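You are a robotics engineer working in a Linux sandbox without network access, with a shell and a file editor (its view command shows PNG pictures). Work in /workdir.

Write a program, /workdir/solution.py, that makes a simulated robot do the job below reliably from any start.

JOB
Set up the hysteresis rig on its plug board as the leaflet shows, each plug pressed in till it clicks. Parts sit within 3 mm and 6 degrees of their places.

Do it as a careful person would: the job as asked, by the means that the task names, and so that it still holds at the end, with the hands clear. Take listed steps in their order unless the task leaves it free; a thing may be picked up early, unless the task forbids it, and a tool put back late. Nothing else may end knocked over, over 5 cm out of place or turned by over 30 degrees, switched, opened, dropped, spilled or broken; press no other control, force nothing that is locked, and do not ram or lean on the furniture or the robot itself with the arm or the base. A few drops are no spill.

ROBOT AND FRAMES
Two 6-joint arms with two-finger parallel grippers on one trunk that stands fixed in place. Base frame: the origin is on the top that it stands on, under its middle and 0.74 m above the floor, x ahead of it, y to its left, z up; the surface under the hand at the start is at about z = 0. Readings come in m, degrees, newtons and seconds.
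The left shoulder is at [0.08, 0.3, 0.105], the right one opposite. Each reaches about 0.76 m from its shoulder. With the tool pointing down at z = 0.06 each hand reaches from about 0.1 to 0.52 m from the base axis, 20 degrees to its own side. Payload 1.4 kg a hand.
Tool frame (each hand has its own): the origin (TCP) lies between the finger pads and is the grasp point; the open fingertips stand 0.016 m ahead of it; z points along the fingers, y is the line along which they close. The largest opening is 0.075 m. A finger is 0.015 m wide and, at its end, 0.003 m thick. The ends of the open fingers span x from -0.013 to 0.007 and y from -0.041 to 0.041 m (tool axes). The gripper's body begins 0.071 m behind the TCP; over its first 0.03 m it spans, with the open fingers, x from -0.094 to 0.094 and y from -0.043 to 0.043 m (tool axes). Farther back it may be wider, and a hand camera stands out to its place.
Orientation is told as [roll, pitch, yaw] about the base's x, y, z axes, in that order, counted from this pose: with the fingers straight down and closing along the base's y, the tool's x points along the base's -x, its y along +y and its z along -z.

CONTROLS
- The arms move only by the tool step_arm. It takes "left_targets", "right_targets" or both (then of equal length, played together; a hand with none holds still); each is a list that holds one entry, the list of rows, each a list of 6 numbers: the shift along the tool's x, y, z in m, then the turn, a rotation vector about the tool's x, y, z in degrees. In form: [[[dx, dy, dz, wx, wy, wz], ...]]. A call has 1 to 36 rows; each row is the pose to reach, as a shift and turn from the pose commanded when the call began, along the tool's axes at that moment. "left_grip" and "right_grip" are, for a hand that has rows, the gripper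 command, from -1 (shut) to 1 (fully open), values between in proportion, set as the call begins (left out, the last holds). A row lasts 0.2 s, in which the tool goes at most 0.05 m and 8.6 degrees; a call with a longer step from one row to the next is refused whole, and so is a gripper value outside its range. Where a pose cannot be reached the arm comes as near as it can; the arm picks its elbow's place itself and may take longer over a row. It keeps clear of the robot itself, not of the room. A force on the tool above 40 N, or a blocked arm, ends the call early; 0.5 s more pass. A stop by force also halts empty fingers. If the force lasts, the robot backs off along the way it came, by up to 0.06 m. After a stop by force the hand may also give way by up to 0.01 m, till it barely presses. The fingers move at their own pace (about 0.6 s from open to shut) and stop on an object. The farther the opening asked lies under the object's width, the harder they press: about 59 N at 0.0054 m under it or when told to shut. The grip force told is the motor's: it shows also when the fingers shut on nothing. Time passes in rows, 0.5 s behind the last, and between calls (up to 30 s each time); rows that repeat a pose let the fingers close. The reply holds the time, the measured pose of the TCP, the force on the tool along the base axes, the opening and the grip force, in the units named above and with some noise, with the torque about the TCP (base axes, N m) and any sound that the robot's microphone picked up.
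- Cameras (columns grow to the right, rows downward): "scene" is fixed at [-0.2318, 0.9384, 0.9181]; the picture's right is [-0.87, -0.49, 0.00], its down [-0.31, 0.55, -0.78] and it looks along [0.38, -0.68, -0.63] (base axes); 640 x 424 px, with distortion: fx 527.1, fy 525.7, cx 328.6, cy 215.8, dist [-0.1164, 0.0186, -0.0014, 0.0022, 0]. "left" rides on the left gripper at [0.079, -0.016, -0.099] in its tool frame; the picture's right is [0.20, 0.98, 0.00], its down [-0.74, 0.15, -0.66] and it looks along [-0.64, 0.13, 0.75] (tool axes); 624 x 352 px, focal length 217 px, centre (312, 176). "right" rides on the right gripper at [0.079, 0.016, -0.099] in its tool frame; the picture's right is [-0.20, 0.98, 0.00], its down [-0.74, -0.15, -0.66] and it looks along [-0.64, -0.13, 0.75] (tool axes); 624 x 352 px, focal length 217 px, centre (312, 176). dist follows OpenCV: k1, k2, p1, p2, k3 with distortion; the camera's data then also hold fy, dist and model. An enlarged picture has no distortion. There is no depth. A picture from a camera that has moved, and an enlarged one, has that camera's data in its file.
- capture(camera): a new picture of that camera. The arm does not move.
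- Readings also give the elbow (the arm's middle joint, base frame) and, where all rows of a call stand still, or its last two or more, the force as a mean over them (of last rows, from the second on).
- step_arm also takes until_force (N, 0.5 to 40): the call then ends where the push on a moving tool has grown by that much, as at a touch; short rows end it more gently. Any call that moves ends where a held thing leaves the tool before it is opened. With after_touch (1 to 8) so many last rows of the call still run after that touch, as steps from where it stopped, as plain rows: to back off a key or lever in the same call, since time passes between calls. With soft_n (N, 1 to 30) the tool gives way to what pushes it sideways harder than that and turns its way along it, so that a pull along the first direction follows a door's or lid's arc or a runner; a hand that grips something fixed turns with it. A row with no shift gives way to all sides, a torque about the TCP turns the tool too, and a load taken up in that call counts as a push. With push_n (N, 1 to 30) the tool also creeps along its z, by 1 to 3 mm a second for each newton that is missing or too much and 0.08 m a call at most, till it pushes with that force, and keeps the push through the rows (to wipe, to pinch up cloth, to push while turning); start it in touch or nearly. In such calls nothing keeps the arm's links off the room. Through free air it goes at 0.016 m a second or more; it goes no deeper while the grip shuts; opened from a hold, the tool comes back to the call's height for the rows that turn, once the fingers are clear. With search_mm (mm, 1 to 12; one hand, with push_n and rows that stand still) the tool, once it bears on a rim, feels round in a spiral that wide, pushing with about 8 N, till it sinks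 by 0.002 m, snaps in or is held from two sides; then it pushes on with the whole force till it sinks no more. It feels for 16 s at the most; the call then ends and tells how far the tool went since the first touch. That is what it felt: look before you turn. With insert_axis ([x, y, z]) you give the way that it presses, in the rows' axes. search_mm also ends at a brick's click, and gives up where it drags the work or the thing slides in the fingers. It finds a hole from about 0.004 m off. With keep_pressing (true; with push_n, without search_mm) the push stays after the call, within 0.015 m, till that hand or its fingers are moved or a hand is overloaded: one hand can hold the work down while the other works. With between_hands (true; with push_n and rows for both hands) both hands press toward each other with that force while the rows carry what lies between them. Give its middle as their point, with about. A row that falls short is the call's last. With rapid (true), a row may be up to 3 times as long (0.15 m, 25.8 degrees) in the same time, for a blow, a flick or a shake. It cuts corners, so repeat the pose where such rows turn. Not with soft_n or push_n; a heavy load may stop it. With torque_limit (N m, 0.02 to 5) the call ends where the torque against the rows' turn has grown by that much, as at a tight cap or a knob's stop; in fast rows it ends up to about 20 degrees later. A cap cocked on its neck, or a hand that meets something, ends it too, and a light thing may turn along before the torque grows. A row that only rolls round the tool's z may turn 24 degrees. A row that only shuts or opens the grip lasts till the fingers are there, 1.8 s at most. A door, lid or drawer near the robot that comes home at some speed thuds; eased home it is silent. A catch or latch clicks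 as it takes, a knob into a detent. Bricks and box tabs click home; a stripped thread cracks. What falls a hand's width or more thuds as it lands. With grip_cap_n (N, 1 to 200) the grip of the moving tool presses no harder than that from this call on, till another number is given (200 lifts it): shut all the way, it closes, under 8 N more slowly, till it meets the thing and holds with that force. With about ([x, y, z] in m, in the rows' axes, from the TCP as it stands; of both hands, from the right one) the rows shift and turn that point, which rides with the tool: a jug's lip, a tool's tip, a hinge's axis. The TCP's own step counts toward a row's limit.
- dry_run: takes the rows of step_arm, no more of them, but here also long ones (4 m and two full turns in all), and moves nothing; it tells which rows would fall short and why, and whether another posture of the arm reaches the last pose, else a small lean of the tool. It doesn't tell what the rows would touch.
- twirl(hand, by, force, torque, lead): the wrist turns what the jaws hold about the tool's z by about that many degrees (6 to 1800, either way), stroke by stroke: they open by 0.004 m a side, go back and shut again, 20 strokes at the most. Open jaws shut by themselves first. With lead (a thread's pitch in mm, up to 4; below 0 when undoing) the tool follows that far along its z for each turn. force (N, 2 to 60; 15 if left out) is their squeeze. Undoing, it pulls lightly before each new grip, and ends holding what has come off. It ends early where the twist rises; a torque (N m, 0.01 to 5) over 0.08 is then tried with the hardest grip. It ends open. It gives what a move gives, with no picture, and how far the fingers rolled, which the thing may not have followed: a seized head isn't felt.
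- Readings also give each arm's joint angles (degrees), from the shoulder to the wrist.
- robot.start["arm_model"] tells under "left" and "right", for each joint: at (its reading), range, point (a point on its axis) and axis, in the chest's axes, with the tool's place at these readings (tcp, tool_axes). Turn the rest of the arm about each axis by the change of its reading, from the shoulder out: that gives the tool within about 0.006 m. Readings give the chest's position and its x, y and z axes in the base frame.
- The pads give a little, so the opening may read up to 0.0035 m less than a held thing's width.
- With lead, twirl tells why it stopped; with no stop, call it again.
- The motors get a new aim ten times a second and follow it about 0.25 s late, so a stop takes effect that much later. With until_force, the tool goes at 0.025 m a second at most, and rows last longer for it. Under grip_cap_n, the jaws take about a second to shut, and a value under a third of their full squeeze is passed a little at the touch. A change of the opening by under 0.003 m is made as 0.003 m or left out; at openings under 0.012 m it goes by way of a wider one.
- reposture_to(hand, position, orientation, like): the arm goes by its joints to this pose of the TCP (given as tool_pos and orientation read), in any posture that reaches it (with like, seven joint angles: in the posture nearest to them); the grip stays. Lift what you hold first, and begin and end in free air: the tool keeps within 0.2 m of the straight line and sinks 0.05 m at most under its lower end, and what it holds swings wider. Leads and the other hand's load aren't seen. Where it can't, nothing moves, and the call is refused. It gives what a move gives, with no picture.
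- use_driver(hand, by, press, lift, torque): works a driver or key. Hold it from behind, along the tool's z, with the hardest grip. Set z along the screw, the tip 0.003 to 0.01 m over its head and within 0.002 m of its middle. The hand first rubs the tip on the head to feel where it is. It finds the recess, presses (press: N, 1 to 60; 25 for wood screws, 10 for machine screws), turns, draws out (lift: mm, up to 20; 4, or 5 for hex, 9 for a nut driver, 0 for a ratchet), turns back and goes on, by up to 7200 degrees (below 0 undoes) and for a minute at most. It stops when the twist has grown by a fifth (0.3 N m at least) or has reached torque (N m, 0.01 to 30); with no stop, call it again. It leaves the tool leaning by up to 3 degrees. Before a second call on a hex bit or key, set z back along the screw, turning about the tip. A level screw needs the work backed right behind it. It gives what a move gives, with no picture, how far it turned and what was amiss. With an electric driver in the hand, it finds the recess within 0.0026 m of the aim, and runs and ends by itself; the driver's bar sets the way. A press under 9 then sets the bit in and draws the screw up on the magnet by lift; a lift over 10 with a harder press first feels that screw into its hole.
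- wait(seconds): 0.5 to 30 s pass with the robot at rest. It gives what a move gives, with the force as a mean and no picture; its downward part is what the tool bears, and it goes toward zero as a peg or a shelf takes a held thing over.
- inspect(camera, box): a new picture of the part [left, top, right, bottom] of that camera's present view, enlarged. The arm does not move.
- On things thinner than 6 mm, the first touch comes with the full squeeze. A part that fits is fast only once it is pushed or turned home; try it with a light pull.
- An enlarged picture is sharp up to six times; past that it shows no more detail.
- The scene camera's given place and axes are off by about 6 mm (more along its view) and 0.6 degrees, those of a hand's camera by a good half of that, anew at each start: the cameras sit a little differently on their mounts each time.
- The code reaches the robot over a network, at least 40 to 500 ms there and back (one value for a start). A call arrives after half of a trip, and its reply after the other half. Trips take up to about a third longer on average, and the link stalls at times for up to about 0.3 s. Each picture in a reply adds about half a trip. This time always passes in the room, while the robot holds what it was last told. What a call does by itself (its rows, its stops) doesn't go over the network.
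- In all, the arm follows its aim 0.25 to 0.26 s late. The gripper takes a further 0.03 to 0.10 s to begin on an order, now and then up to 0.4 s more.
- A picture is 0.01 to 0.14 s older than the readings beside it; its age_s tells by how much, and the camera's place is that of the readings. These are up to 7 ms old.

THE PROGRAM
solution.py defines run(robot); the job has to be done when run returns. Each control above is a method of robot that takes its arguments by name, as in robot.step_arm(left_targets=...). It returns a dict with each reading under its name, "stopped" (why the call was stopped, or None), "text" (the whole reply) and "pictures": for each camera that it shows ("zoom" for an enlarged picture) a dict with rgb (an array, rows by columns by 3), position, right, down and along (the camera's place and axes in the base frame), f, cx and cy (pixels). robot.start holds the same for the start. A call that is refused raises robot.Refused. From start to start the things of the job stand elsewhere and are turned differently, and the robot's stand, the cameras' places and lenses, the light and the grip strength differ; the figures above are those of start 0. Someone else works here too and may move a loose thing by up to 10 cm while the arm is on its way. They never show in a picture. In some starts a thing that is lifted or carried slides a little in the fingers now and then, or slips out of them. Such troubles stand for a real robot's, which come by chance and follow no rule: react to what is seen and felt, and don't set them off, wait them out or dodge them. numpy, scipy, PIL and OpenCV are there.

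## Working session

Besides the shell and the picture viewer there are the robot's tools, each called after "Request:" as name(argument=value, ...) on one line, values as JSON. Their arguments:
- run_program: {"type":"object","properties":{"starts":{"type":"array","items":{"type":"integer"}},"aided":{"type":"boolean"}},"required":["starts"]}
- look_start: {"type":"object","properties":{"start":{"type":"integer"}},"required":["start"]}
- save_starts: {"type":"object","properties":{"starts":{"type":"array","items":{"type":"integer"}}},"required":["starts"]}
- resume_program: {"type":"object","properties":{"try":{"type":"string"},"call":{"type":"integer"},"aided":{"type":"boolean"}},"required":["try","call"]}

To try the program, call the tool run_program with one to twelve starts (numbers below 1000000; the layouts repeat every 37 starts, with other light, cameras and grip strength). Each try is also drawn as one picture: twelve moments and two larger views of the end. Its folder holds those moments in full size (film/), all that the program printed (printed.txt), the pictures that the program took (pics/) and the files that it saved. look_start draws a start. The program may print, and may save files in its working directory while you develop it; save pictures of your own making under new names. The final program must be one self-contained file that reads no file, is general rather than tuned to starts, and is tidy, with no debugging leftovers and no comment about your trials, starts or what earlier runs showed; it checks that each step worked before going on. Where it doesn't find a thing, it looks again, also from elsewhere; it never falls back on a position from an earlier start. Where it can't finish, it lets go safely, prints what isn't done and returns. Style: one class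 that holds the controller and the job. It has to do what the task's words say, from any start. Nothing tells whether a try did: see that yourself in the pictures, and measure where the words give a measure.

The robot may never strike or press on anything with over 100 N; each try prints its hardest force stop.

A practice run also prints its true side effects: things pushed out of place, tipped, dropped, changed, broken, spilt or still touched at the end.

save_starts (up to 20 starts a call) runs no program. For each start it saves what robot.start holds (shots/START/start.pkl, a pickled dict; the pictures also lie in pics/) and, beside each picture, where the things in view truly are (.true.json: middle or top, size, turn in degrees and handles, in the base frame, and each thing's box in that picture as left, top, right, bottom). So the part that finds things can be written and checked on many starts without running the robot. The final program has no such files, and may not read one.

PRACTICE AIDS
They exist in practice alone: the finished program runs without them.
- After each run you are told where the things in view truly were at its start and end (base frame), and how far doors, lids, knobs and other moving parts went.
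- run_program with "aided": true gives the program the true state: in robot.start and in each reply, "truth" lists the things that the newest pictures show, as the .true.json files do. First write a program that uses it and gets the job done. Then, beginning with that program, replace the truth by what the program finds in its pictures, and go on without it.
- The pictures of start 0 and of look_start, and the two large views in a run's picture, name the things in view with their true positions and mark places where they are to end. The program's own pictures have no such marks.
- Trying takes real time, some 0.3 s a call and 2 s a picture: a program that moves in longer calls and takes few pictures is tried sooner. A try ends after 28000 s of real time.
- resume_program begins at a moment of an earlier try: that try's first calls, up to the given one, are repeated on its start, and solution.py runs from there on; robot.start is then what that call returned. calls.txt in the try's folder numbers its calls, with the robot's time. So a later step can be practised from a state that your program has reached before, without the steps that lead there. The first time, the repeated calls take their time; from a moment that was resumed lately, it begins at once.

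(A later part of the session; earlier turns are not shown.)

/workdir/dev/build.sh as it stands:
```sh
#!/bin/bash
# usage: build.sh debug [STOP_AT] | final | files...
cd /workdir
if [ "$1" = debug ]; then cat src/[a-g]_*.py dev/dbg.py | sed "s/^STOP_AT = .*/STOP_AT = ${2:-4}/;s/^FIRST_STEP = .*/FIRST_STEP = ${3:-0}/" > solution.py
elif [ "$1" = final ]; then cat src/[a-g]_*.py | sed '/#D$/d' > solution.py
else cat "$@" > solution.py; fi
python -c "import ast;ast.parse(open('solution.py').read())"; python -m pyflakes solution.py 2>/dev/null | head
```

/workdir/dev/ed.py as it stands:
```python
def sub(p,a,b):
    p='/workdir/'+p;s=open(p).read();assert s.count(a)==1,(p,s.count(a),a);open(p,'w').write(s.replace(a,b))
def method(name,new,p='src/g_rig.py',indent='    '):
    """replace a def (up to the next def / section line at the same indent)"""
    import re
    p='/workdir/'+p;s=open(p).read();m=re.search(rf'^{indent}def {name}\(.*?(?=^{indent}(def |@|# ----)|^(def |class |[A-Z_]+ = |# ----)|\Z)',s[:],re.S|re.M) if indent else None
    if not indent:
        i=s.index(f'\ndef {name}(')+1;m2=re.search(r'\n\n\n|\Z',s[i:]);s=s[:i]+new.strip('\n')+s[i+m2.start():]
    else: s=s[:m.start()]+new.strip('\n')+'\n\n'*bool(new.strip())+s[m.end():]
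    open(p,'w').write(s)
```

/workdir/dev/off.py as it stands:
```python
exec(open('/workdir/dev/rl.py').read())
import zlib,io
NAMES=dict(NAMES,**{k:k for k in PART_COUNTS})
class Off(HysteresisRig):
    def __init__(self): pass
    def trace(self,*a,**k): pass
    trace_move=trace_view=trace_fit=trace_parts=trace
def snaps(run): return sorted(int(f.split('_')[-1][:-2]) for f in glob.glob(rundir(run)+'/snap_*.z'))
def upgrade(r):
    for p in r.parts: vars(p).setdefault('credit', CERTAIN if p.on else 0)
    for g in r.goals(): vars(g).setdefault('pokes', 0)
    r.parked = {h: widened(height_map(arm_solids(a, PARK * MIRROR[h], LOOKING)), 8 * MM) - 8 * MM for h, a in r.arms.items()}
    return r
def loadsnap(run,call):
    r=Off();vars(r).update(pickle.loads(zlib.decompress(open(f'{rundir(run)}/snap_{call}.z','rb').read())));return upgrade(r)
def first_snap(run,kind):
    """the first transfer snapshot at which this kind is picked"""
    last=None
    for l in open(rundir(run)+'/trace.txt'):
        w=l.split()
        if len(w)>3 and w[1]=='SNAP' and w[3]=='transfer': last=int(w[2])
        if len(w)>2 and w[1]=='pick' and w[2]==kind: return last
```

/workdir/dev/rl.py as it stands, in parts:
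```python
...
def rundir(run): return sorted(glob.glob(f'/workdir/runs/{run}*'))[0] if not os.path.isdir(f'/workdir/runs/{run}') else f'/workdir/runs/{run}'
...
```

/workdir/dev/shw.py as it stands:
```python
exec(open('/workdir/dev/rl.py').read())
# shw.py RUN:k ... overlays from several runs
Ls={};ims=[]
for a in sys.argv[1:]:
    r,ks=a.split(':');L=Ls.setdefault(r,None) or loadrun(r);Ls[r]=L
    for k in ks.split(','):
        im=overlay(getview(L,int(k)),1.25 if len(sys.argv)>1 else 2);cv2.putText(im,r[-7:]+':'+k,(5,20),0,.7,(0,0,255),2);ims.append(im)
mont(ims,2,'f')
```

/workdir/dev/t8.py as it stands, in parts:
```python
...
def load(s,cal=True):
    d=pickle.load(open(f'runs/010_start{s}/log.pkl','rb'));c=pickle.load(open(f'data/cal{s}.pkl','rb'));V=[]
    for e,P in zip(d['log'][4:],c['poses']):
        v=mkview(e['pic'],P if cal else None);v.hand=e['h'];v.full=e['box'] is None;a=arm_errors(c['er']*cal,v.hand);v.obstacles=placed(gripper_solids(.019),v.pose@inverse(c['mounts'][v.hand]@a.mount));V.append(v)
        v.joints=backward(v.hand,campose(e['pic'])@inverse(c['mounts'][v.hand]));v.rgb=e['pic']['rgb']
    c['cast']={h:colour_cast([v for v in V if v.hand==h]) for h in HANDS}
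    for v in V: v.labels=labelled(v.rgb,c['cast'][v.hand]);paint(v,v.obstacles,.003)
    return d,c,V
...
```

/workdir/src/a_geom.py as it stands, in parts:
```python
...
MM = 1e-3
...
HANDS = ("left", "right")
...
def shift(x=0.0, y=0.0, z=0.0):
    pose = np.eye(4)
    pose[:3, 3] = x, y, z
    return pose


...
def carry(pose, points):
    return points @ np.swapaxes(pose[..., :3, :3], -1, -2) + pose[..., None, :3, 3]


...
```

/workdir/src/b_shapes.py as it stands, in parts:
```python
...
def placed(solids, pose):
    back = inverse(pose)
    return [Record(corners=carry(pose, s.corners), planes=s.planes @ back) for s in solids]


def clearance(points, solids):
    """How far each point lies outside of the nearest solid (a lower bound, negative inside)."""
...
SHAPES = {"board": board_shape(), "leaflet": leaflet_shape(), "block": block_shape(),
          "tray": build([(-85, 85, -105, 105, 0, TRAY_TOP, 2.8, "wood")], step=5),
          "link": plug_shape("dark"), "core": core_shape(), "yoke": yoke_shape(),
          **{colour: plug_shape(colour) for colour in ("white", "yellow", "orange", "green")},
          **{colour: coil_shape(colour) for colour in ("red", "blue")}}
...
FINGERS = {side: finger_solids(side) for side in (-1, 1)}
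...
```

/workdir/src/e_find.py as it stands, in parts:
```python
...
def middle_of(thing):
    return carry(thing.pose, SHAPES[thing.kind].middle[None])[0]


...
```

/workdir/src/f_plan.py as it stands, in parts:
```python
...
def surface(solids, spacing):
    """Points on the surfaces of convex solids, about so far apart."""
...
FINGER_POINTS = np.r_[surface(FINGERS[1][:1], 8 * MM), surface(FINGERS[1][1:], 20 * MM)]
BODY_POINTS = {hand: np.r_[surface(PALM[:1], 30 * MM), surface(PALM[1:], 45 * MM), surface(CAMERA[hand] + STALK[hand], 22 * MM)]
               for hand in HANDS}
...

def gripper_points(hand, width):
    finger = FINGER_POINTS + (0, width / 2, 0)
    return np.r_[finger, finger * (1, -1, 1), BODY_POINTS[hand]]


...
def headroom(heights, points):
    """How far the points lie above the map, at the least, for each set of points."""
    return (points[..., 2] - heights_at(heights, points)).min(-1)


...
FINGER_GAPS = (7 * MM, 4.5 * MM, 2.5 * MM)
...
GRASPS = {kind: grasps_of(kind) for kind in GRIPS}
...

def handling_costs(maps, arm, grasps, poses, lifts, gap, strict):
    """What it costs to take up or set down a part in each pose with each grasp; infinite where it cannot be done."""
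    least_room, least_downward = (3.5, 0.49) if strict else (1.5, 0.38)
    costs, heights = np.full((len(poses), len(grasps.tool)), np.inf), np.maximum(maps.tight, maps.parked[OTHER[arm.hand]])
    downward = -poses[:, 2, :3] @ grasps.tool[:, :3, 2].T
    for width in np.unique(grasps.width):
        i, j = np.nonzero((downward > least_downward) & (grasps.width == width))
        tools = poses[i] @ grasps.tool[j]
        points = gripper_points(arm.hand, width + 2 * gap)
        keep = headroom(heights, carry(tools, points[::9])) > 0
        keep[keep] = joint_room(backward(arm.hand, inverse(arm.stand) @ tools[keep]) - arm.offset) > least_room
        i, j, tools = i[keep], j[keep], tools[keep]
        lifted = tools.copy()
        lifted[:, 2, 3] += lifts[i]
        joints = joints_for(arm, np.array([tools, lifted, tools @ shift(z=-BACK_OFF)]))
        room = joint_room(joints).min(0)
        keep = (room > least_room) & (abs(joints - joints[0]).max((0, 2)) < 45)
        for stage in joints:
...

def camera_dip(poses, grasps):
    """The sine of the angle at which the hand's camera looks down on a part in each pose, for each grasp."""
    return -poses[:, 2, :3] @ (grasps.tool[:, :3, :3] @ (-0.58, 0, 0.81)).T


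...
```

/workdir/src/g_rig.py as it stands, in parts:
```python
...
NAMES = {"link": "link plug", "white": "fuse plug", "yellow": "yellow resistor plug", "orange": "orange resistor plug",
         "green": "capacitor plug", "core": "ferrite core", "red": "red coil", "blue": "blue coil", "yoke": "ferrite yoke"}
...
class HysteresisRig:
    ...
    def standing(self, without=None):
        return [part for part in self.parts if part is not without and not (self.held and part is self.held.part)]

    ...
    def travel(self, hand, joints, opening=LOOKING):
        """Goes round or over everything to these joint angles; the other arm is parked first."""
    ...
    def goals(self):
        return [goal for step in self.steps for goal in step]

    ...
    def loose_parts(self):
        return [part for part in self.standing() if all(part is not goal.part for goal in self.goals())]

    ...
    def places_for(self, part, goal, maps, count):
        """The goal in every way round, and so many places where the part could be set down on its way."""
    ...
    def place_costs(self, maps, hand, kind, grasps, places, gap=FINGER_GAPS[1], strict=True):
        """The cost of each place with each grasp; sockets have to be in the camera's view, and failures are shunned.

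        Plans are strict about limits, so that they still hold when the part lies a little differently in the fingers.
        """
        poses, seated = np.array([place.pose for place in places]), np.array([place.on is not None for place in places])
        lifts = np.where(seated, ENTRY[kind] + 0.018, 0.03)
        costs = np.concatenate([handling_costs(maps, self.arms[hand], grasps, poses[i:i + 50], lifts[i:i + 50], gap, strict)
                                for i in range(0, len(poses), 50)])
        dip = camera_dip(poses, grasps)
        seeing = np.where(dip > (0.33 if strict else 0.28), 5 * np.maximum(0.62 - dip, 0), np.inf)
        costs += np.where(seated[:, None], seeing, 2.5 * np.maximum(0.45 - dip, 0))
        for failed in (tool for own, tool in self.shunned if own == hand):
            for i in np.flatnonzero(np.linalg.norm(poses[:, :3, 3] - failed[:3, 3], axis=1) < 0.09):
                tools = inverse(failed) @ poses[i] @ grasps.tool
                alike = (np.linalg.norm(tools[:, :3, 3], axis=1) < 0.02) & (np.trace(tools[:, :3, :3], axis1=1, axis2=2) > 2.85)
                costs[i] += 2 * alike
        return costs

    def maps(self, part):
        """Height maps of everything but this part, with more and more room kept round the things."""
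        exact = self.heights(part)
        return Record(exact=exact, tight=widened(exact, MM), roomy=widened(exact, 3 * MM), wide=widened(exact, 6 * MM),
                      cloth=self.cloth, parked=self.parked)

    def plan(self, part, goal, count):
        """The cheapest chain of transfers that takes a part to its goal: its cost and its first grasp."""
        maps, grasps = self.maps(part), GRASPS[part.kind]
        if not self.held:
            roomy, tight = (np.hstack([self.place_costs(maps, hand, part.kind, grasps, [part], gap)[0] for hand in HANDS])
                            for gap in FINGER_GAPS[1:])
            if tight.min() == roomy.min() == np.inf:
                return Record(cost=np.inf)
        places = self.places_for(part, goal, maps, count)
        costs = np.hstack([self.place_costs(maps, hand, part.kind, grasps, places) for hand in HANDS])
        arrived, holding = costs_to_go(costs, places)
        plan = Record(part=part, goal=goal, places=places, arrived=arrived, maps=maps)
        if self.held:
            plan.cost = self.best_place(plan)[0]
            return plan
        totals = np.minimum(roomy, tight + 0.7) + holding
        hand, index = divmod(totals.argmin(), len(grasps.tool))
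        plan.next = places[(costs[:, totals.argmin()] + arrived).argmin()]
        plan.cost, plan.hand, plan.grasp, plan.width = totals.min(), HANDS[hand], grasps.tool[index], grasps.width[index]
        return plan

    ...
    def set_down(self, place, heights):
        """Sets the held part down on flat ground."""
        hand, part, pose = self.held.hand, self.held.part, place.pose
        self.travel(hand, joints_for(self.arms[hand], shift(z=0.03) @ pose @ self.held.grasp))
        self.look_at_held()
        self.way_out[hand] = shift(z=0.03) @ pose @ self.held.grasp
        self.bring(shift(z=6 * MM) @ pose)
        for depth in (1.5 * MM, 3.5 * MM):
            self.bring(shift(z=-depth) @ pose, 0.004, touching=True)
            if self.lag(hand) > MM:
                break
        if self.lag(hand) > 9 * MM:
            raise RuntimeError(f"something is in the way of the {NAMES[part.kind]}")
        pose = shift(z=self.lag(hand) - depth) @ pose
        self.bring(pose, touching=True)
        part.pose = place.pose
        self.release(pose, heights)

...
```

```bash
cd /workdir; export OMP_NUM_THREADS=1; python dev/shw.py 049_start82:132,187; cat > dev/z5.py <<'E'
exec(open('/workdir/dev/off.py').read())
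L=pickle.load(open(rundir('049_start82')+'/log.pkl','rb'))
r=loadsnap('049_start82',355)
v=L['views'][132]
tool=shift(z=-0.03)@v['tool']
sol=[(p.kind,(middle_of(p)*1000).round(),placed(SHAPES[p.kind].solids,p.pose)) for p in r.standing()]+[('board',0,placed(SHAPES['board'].solids,r.slabs['board']))]
for w in (0.0267,0.033,0.037):
    dense=surface(FINGERS[1],3*MM)+(0,w/2,0);dense=np.r_[dense,dense*(1,-1,1)]
    for name,pts in (('sampled',gripper_points('right',w)),('dense',dense)):
        P=carry(tool,pts)
        print(w,name,len(pts),[(k,m,round(clearance(P,s).min()*1000,1)) for k,m,s in sol if clearance(P,s).min()<0.006], 'headroom',round(headroom(r.maps(r.held.part).tight,P)*1000,1))
print(len(FINGER_POINTS),len(BODY_POINTS['right']))
E
python dev/z5.py; grep -n "^FINGER\b\|^FINGERS\|def finger" -A6 src/b_shapes.py
```

```text
0.0267 sampled 215 [('link', array([373.,   3.,  40.]), np.float64(-0.9)), ('green', array([433.,  -3.,  40.]), np.float64(5.7))] headroom -14.2
0.0267 dense 3966 [('link', array([373.,   3.,  40.]), np.float64(-2.1)), ('green', array([433.,  -3.,  40.]), np.float64(2.5)), ('board', 0, np.float64(3.6))] headroom -14.3
0.033 sampled 215 [('link', array([373.,   3.,  40.]), np.float64(0.9)), ('green', array([433.,  -3.,  40.]), np.float64(2.9))] headroom -3.8
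0.033 dense 3966 [('link', array([373.,   3.,  40.]), np.float64(0.3)), ('green', array([433.,  -3.,  40.]), np.float64(1.1)), ('board', 0, np.float64(3.4))] headroom -13.4
0.037 sampled 215 [('link', array([373.,   3.,  40.]), np.float64(2.4)), ('green', array([433.,  -3.,  40.]), np.float64(1.5))] headroom -13.3
0.037 dense 3966 [('link', array([373.,   3.,  40.]), np.float64(1.8)), ('green', array([433.,  -3.,  40.]), np.float64(-0.2)), ('board', 0, np.float64(3.4))] headroom -13.3
69 77
189:def finger_solids(side):
190-    """A finger whose pad lies at y = 0, from its cross-sections (z, back edge, thickness)."""
191-    sections = ((16, -5, 3), (-14, -32, 8), (-38, -57, 17.5), (-53, -94, 23), (-69, -94, 25))
192-    return [convex([np.array([x, side * y, z]) * MM for z, back, thick in pair for x in (back, 7) for y in (0, thick)])
193-            for pair in zip(sections, sections[1:])]
194-
195-
--
203:FINGERS = {side: finger_solids(side) for side in (-1, 1)}
204-PALM = [cuboid(-94, 7, -43, 43, -90, -60), cuboid(-94, -14, -29, 29, -195, -90)]
205-CAMERA_PLACE = {hand: np.array([79.05, -16.4 * s, -99.45]) * MM for hand, s in SIDE.items()}
206-CAMERA = {hand: [cuboid(68, 97, -16 * s - 14, -16 * s + 14, -123, -94)] for hand, s in SIDE.items()}
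207-STALK = {hand: [cuboid(-14, 68, -8 * s - 12, -8 * s + 12, -124, -104)] for hand, s in SIDE.items()}
208-
209-
```

View /workdir/viz/f.png

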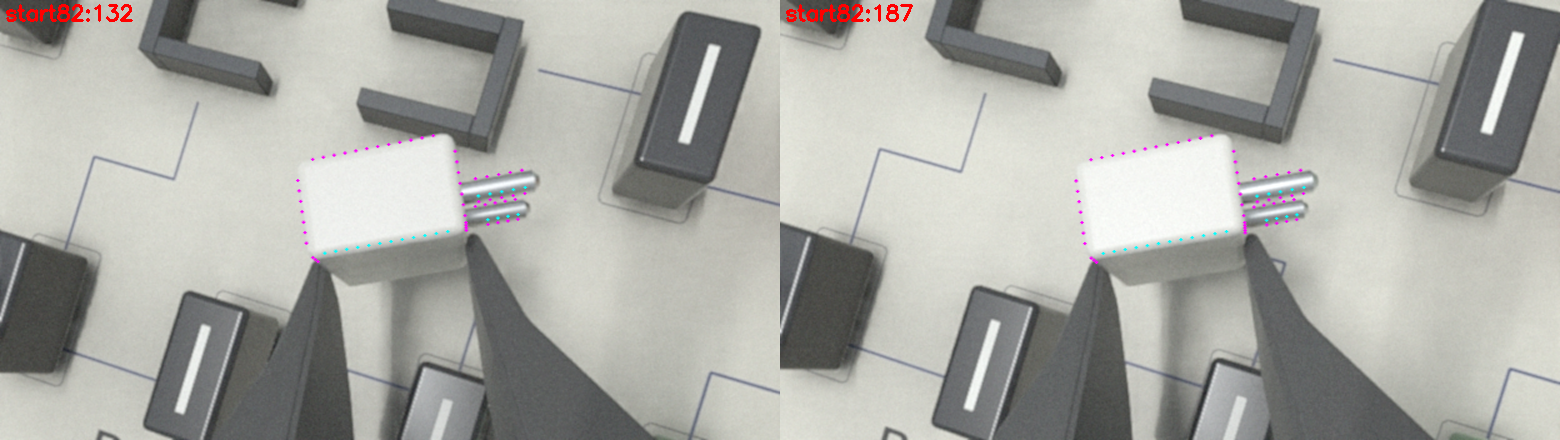

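```bash
cd /workdir; export OMP_NUM_THREADS=1; grep -n "gripper_points(" src/*.py; python - <<'E'
exec(open('/workdir/dev/ed.py').read())
sub('src/f_plan.py','''def gripper_points(hand, width):
    finger = FINGER_POINTS + (0, width / 2, 0)
    return np.r_[finger, finger * (1, -1, 1), BODY_POINTS[hand]]
''','''def gripper_points(hand, *widths):
    """Points on the gripper, with its fingers at each of these openings."""
    finger = np.concatenate([FINGER_POINTS + (0, width / 2, 0) for width in widths])
    return np.r_[finger, finger * (1, -1, 1), BODY_POINTS[hand]]
''')
sub('src/f_plan.py',"points = gripper_points(arm.hand, width + 2 * gap)\n","points = gripper_points(arm.hand, width + 2 * gap, width)\n")
sub('src/g_rig.py','''        hand, part, pose = self.held.hand, self.held.part, place.pose
        self.travel(''','''        hand, part, pose = self.held.hand, self.held.part, place.pose
        self.shunned.append((hand, pose @ self.held.grasp))
        self.travel(''')
sub('src/g_rig.py','''            raise RuntimeError(f"something is in the way of the {NAMES[part.kind]}")
''','''            raise RuntimeError(f"something is in the way of the {NAMES[part.kind]}")
        self.shunned.pop()
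''')
E
cat > dev/z6.py <<'E'
# compares take/goal costs between the planner of run 047 and the present one on recorded snapshots
exec(open('/workdir/dev/off.py').read())
import re,collections
new=handling_costs
G=dict(globals());src=open('/workdir/old/src_047/f_plan.py').read()
exec(src[src.index('def handling_costs'):src.index('def camera_dip')],G);old=G['handling_costs']
stat=collections.defaultdict(list)
for d in sorted(sum((glob.glob(f'/workdir/runs/{p}*') for p in sys.argv[1:]),[])):
    run=os.path.basename(d);last=None
    for l in open(d+'/trace.txt'):
        w=l.split()
        if len(w)>3 and w[1]=='SNAP' and w[3]=='transfer': last=int(w[2])
        if len(w)>2 and w[1]=='pick':
            tool=np.array([float(x) for x in re.search(r'tool=\[([^\]]*)\]',l).group(1).split()])/1000
            r=loadsnap(run,last);r.shunned=[]
            p=min((p for p in r.loose_parts() if p.kind==w[2]),key=lambda p:np.linalg.norm(middle_of(p)-tool))
            m=r.maps(p);goal=next(g for g in r.goals() if g.kind==p.kind and not g.part)
            res=[]
            for f in (old,new):
                handling_costs=f
                take=np.hstack([r.place_costs(m,h,p.kind,GRASPS[p.kind],[p],FINGER_GAPS[2])[0] for h in HANDS])
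                put=np.hstack([r.place_costs(m,h,p.kind,GRASPS[p.kind],r.places_for(p,goal,m,0)).min(0) for h in HANDS])
                res.append((np.isfinite(take).sum(),take.min(),np.isfinite(put).sum(),put.min()))
            a,b=res;stat[p.kind].append((b[0]/max(a[0],1),b[2]/max(a[2],1)))
            if not(b[1]<a[1]+0.3 and b[3]<a[3]+0.3) or b[0]<.6*a[0] or b[2]<.6*a[2]: print(run,last,p.kind,np.round(a,2),np.round(b,2),flush=True)
for k,v in stat.items(): print(k,len(v),np.mean(v,0).round(2),np.min(v,0).round(2))
E
(python dev/z6.py 049 > /tmp/a.txt 2>&1 &) ; timeout 560 python dev/z6.py 047 > /tmp/b.txt 2>&1; cat /tmp/a.txt /tmp/b.txt
```

```text
src/f_plan.py:33:def gripper_points(hand, width):
src/f_plan.py:191:        points, solids = np.concatenate([gripper_points(hand, opening) for hand in HANDS]), gripper_solids(opening)
src/f_plan.py:222:        points = gripper_points(arm.hand, width + 2 * gap)
src/g_rig.py:117:        if body_room(hand, joints[None], gripper_points(hand, self.width[hand]))[0] > 5 * MM:
src/g_rig.py:144:            return np.r_[gripper_points(hand, self.width[hand]), load]
src/g_rig.py:145:        return gripper_points(hand, opening)
src/g_rig.py:531:        gaps = [gap for gap in FINGER_GAPS if headroom(heights, carry(tool, gripper_points(hand, width + 2 * gap))) > 0]
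src/g_rig.py:671:        heights, points, first = self.heights(), gripper_points(hand, self.width[hand]), ENTRY[kind] - 7 * MM
link 89 [0.97 1.  ] [0.78 0.94]
white 19 [0.99 0.97] [0.92 0.83]
yellow 22 [0.99 0.99] [0.89 0.95]
orange 16 [0.98 1.  ] [0.83 0.94]
green 16 [0.98 0.99] [0.88 0.95]
core 9 [1. 1.] [1. 1.]
red 9 [1. 1.] [1. 1.]
blue 10 [1.   0.95] [0.98 0.75]
yoke 10 [1. 1.] [1. 1.]
link 103 [0.96 1.  ] [0.78 0.94]
orange 16 [0.99 0.95] [0.91 0.87]
green 17 [0.99 0.99] [0.95 0.98]
white 18 [0.98 0.94] [0.86 0.83]
yellow 20 [0.99 0.98] [0.93 0.93]
core 13 [1. 1.] [1.   0.99]
red 14 [0.99 1.  ] [0.96 1.  ]
blue 13 [1.   0.92] [0.94 0.79]
yoke 17 [1. 1.] [0.92 1.  ]
```

```bash
cd /workdir; export OMP_NUM_THREADS=1; bash dev/build.sh debug 0; rm -rf old/src_050; cp -r src old/src_050; python dev/z4.py 049_start84 2>&1 | cut -c1-200 | head -3
```

```text
049_start84 342 as is held False [('core', array([504., 377.,  10.]), array([ 0.,  1., -0.]))]
  takes [[30, 0], [30, 0]]
  plan (np.float64(9.904200038444639), 'left') 9
```

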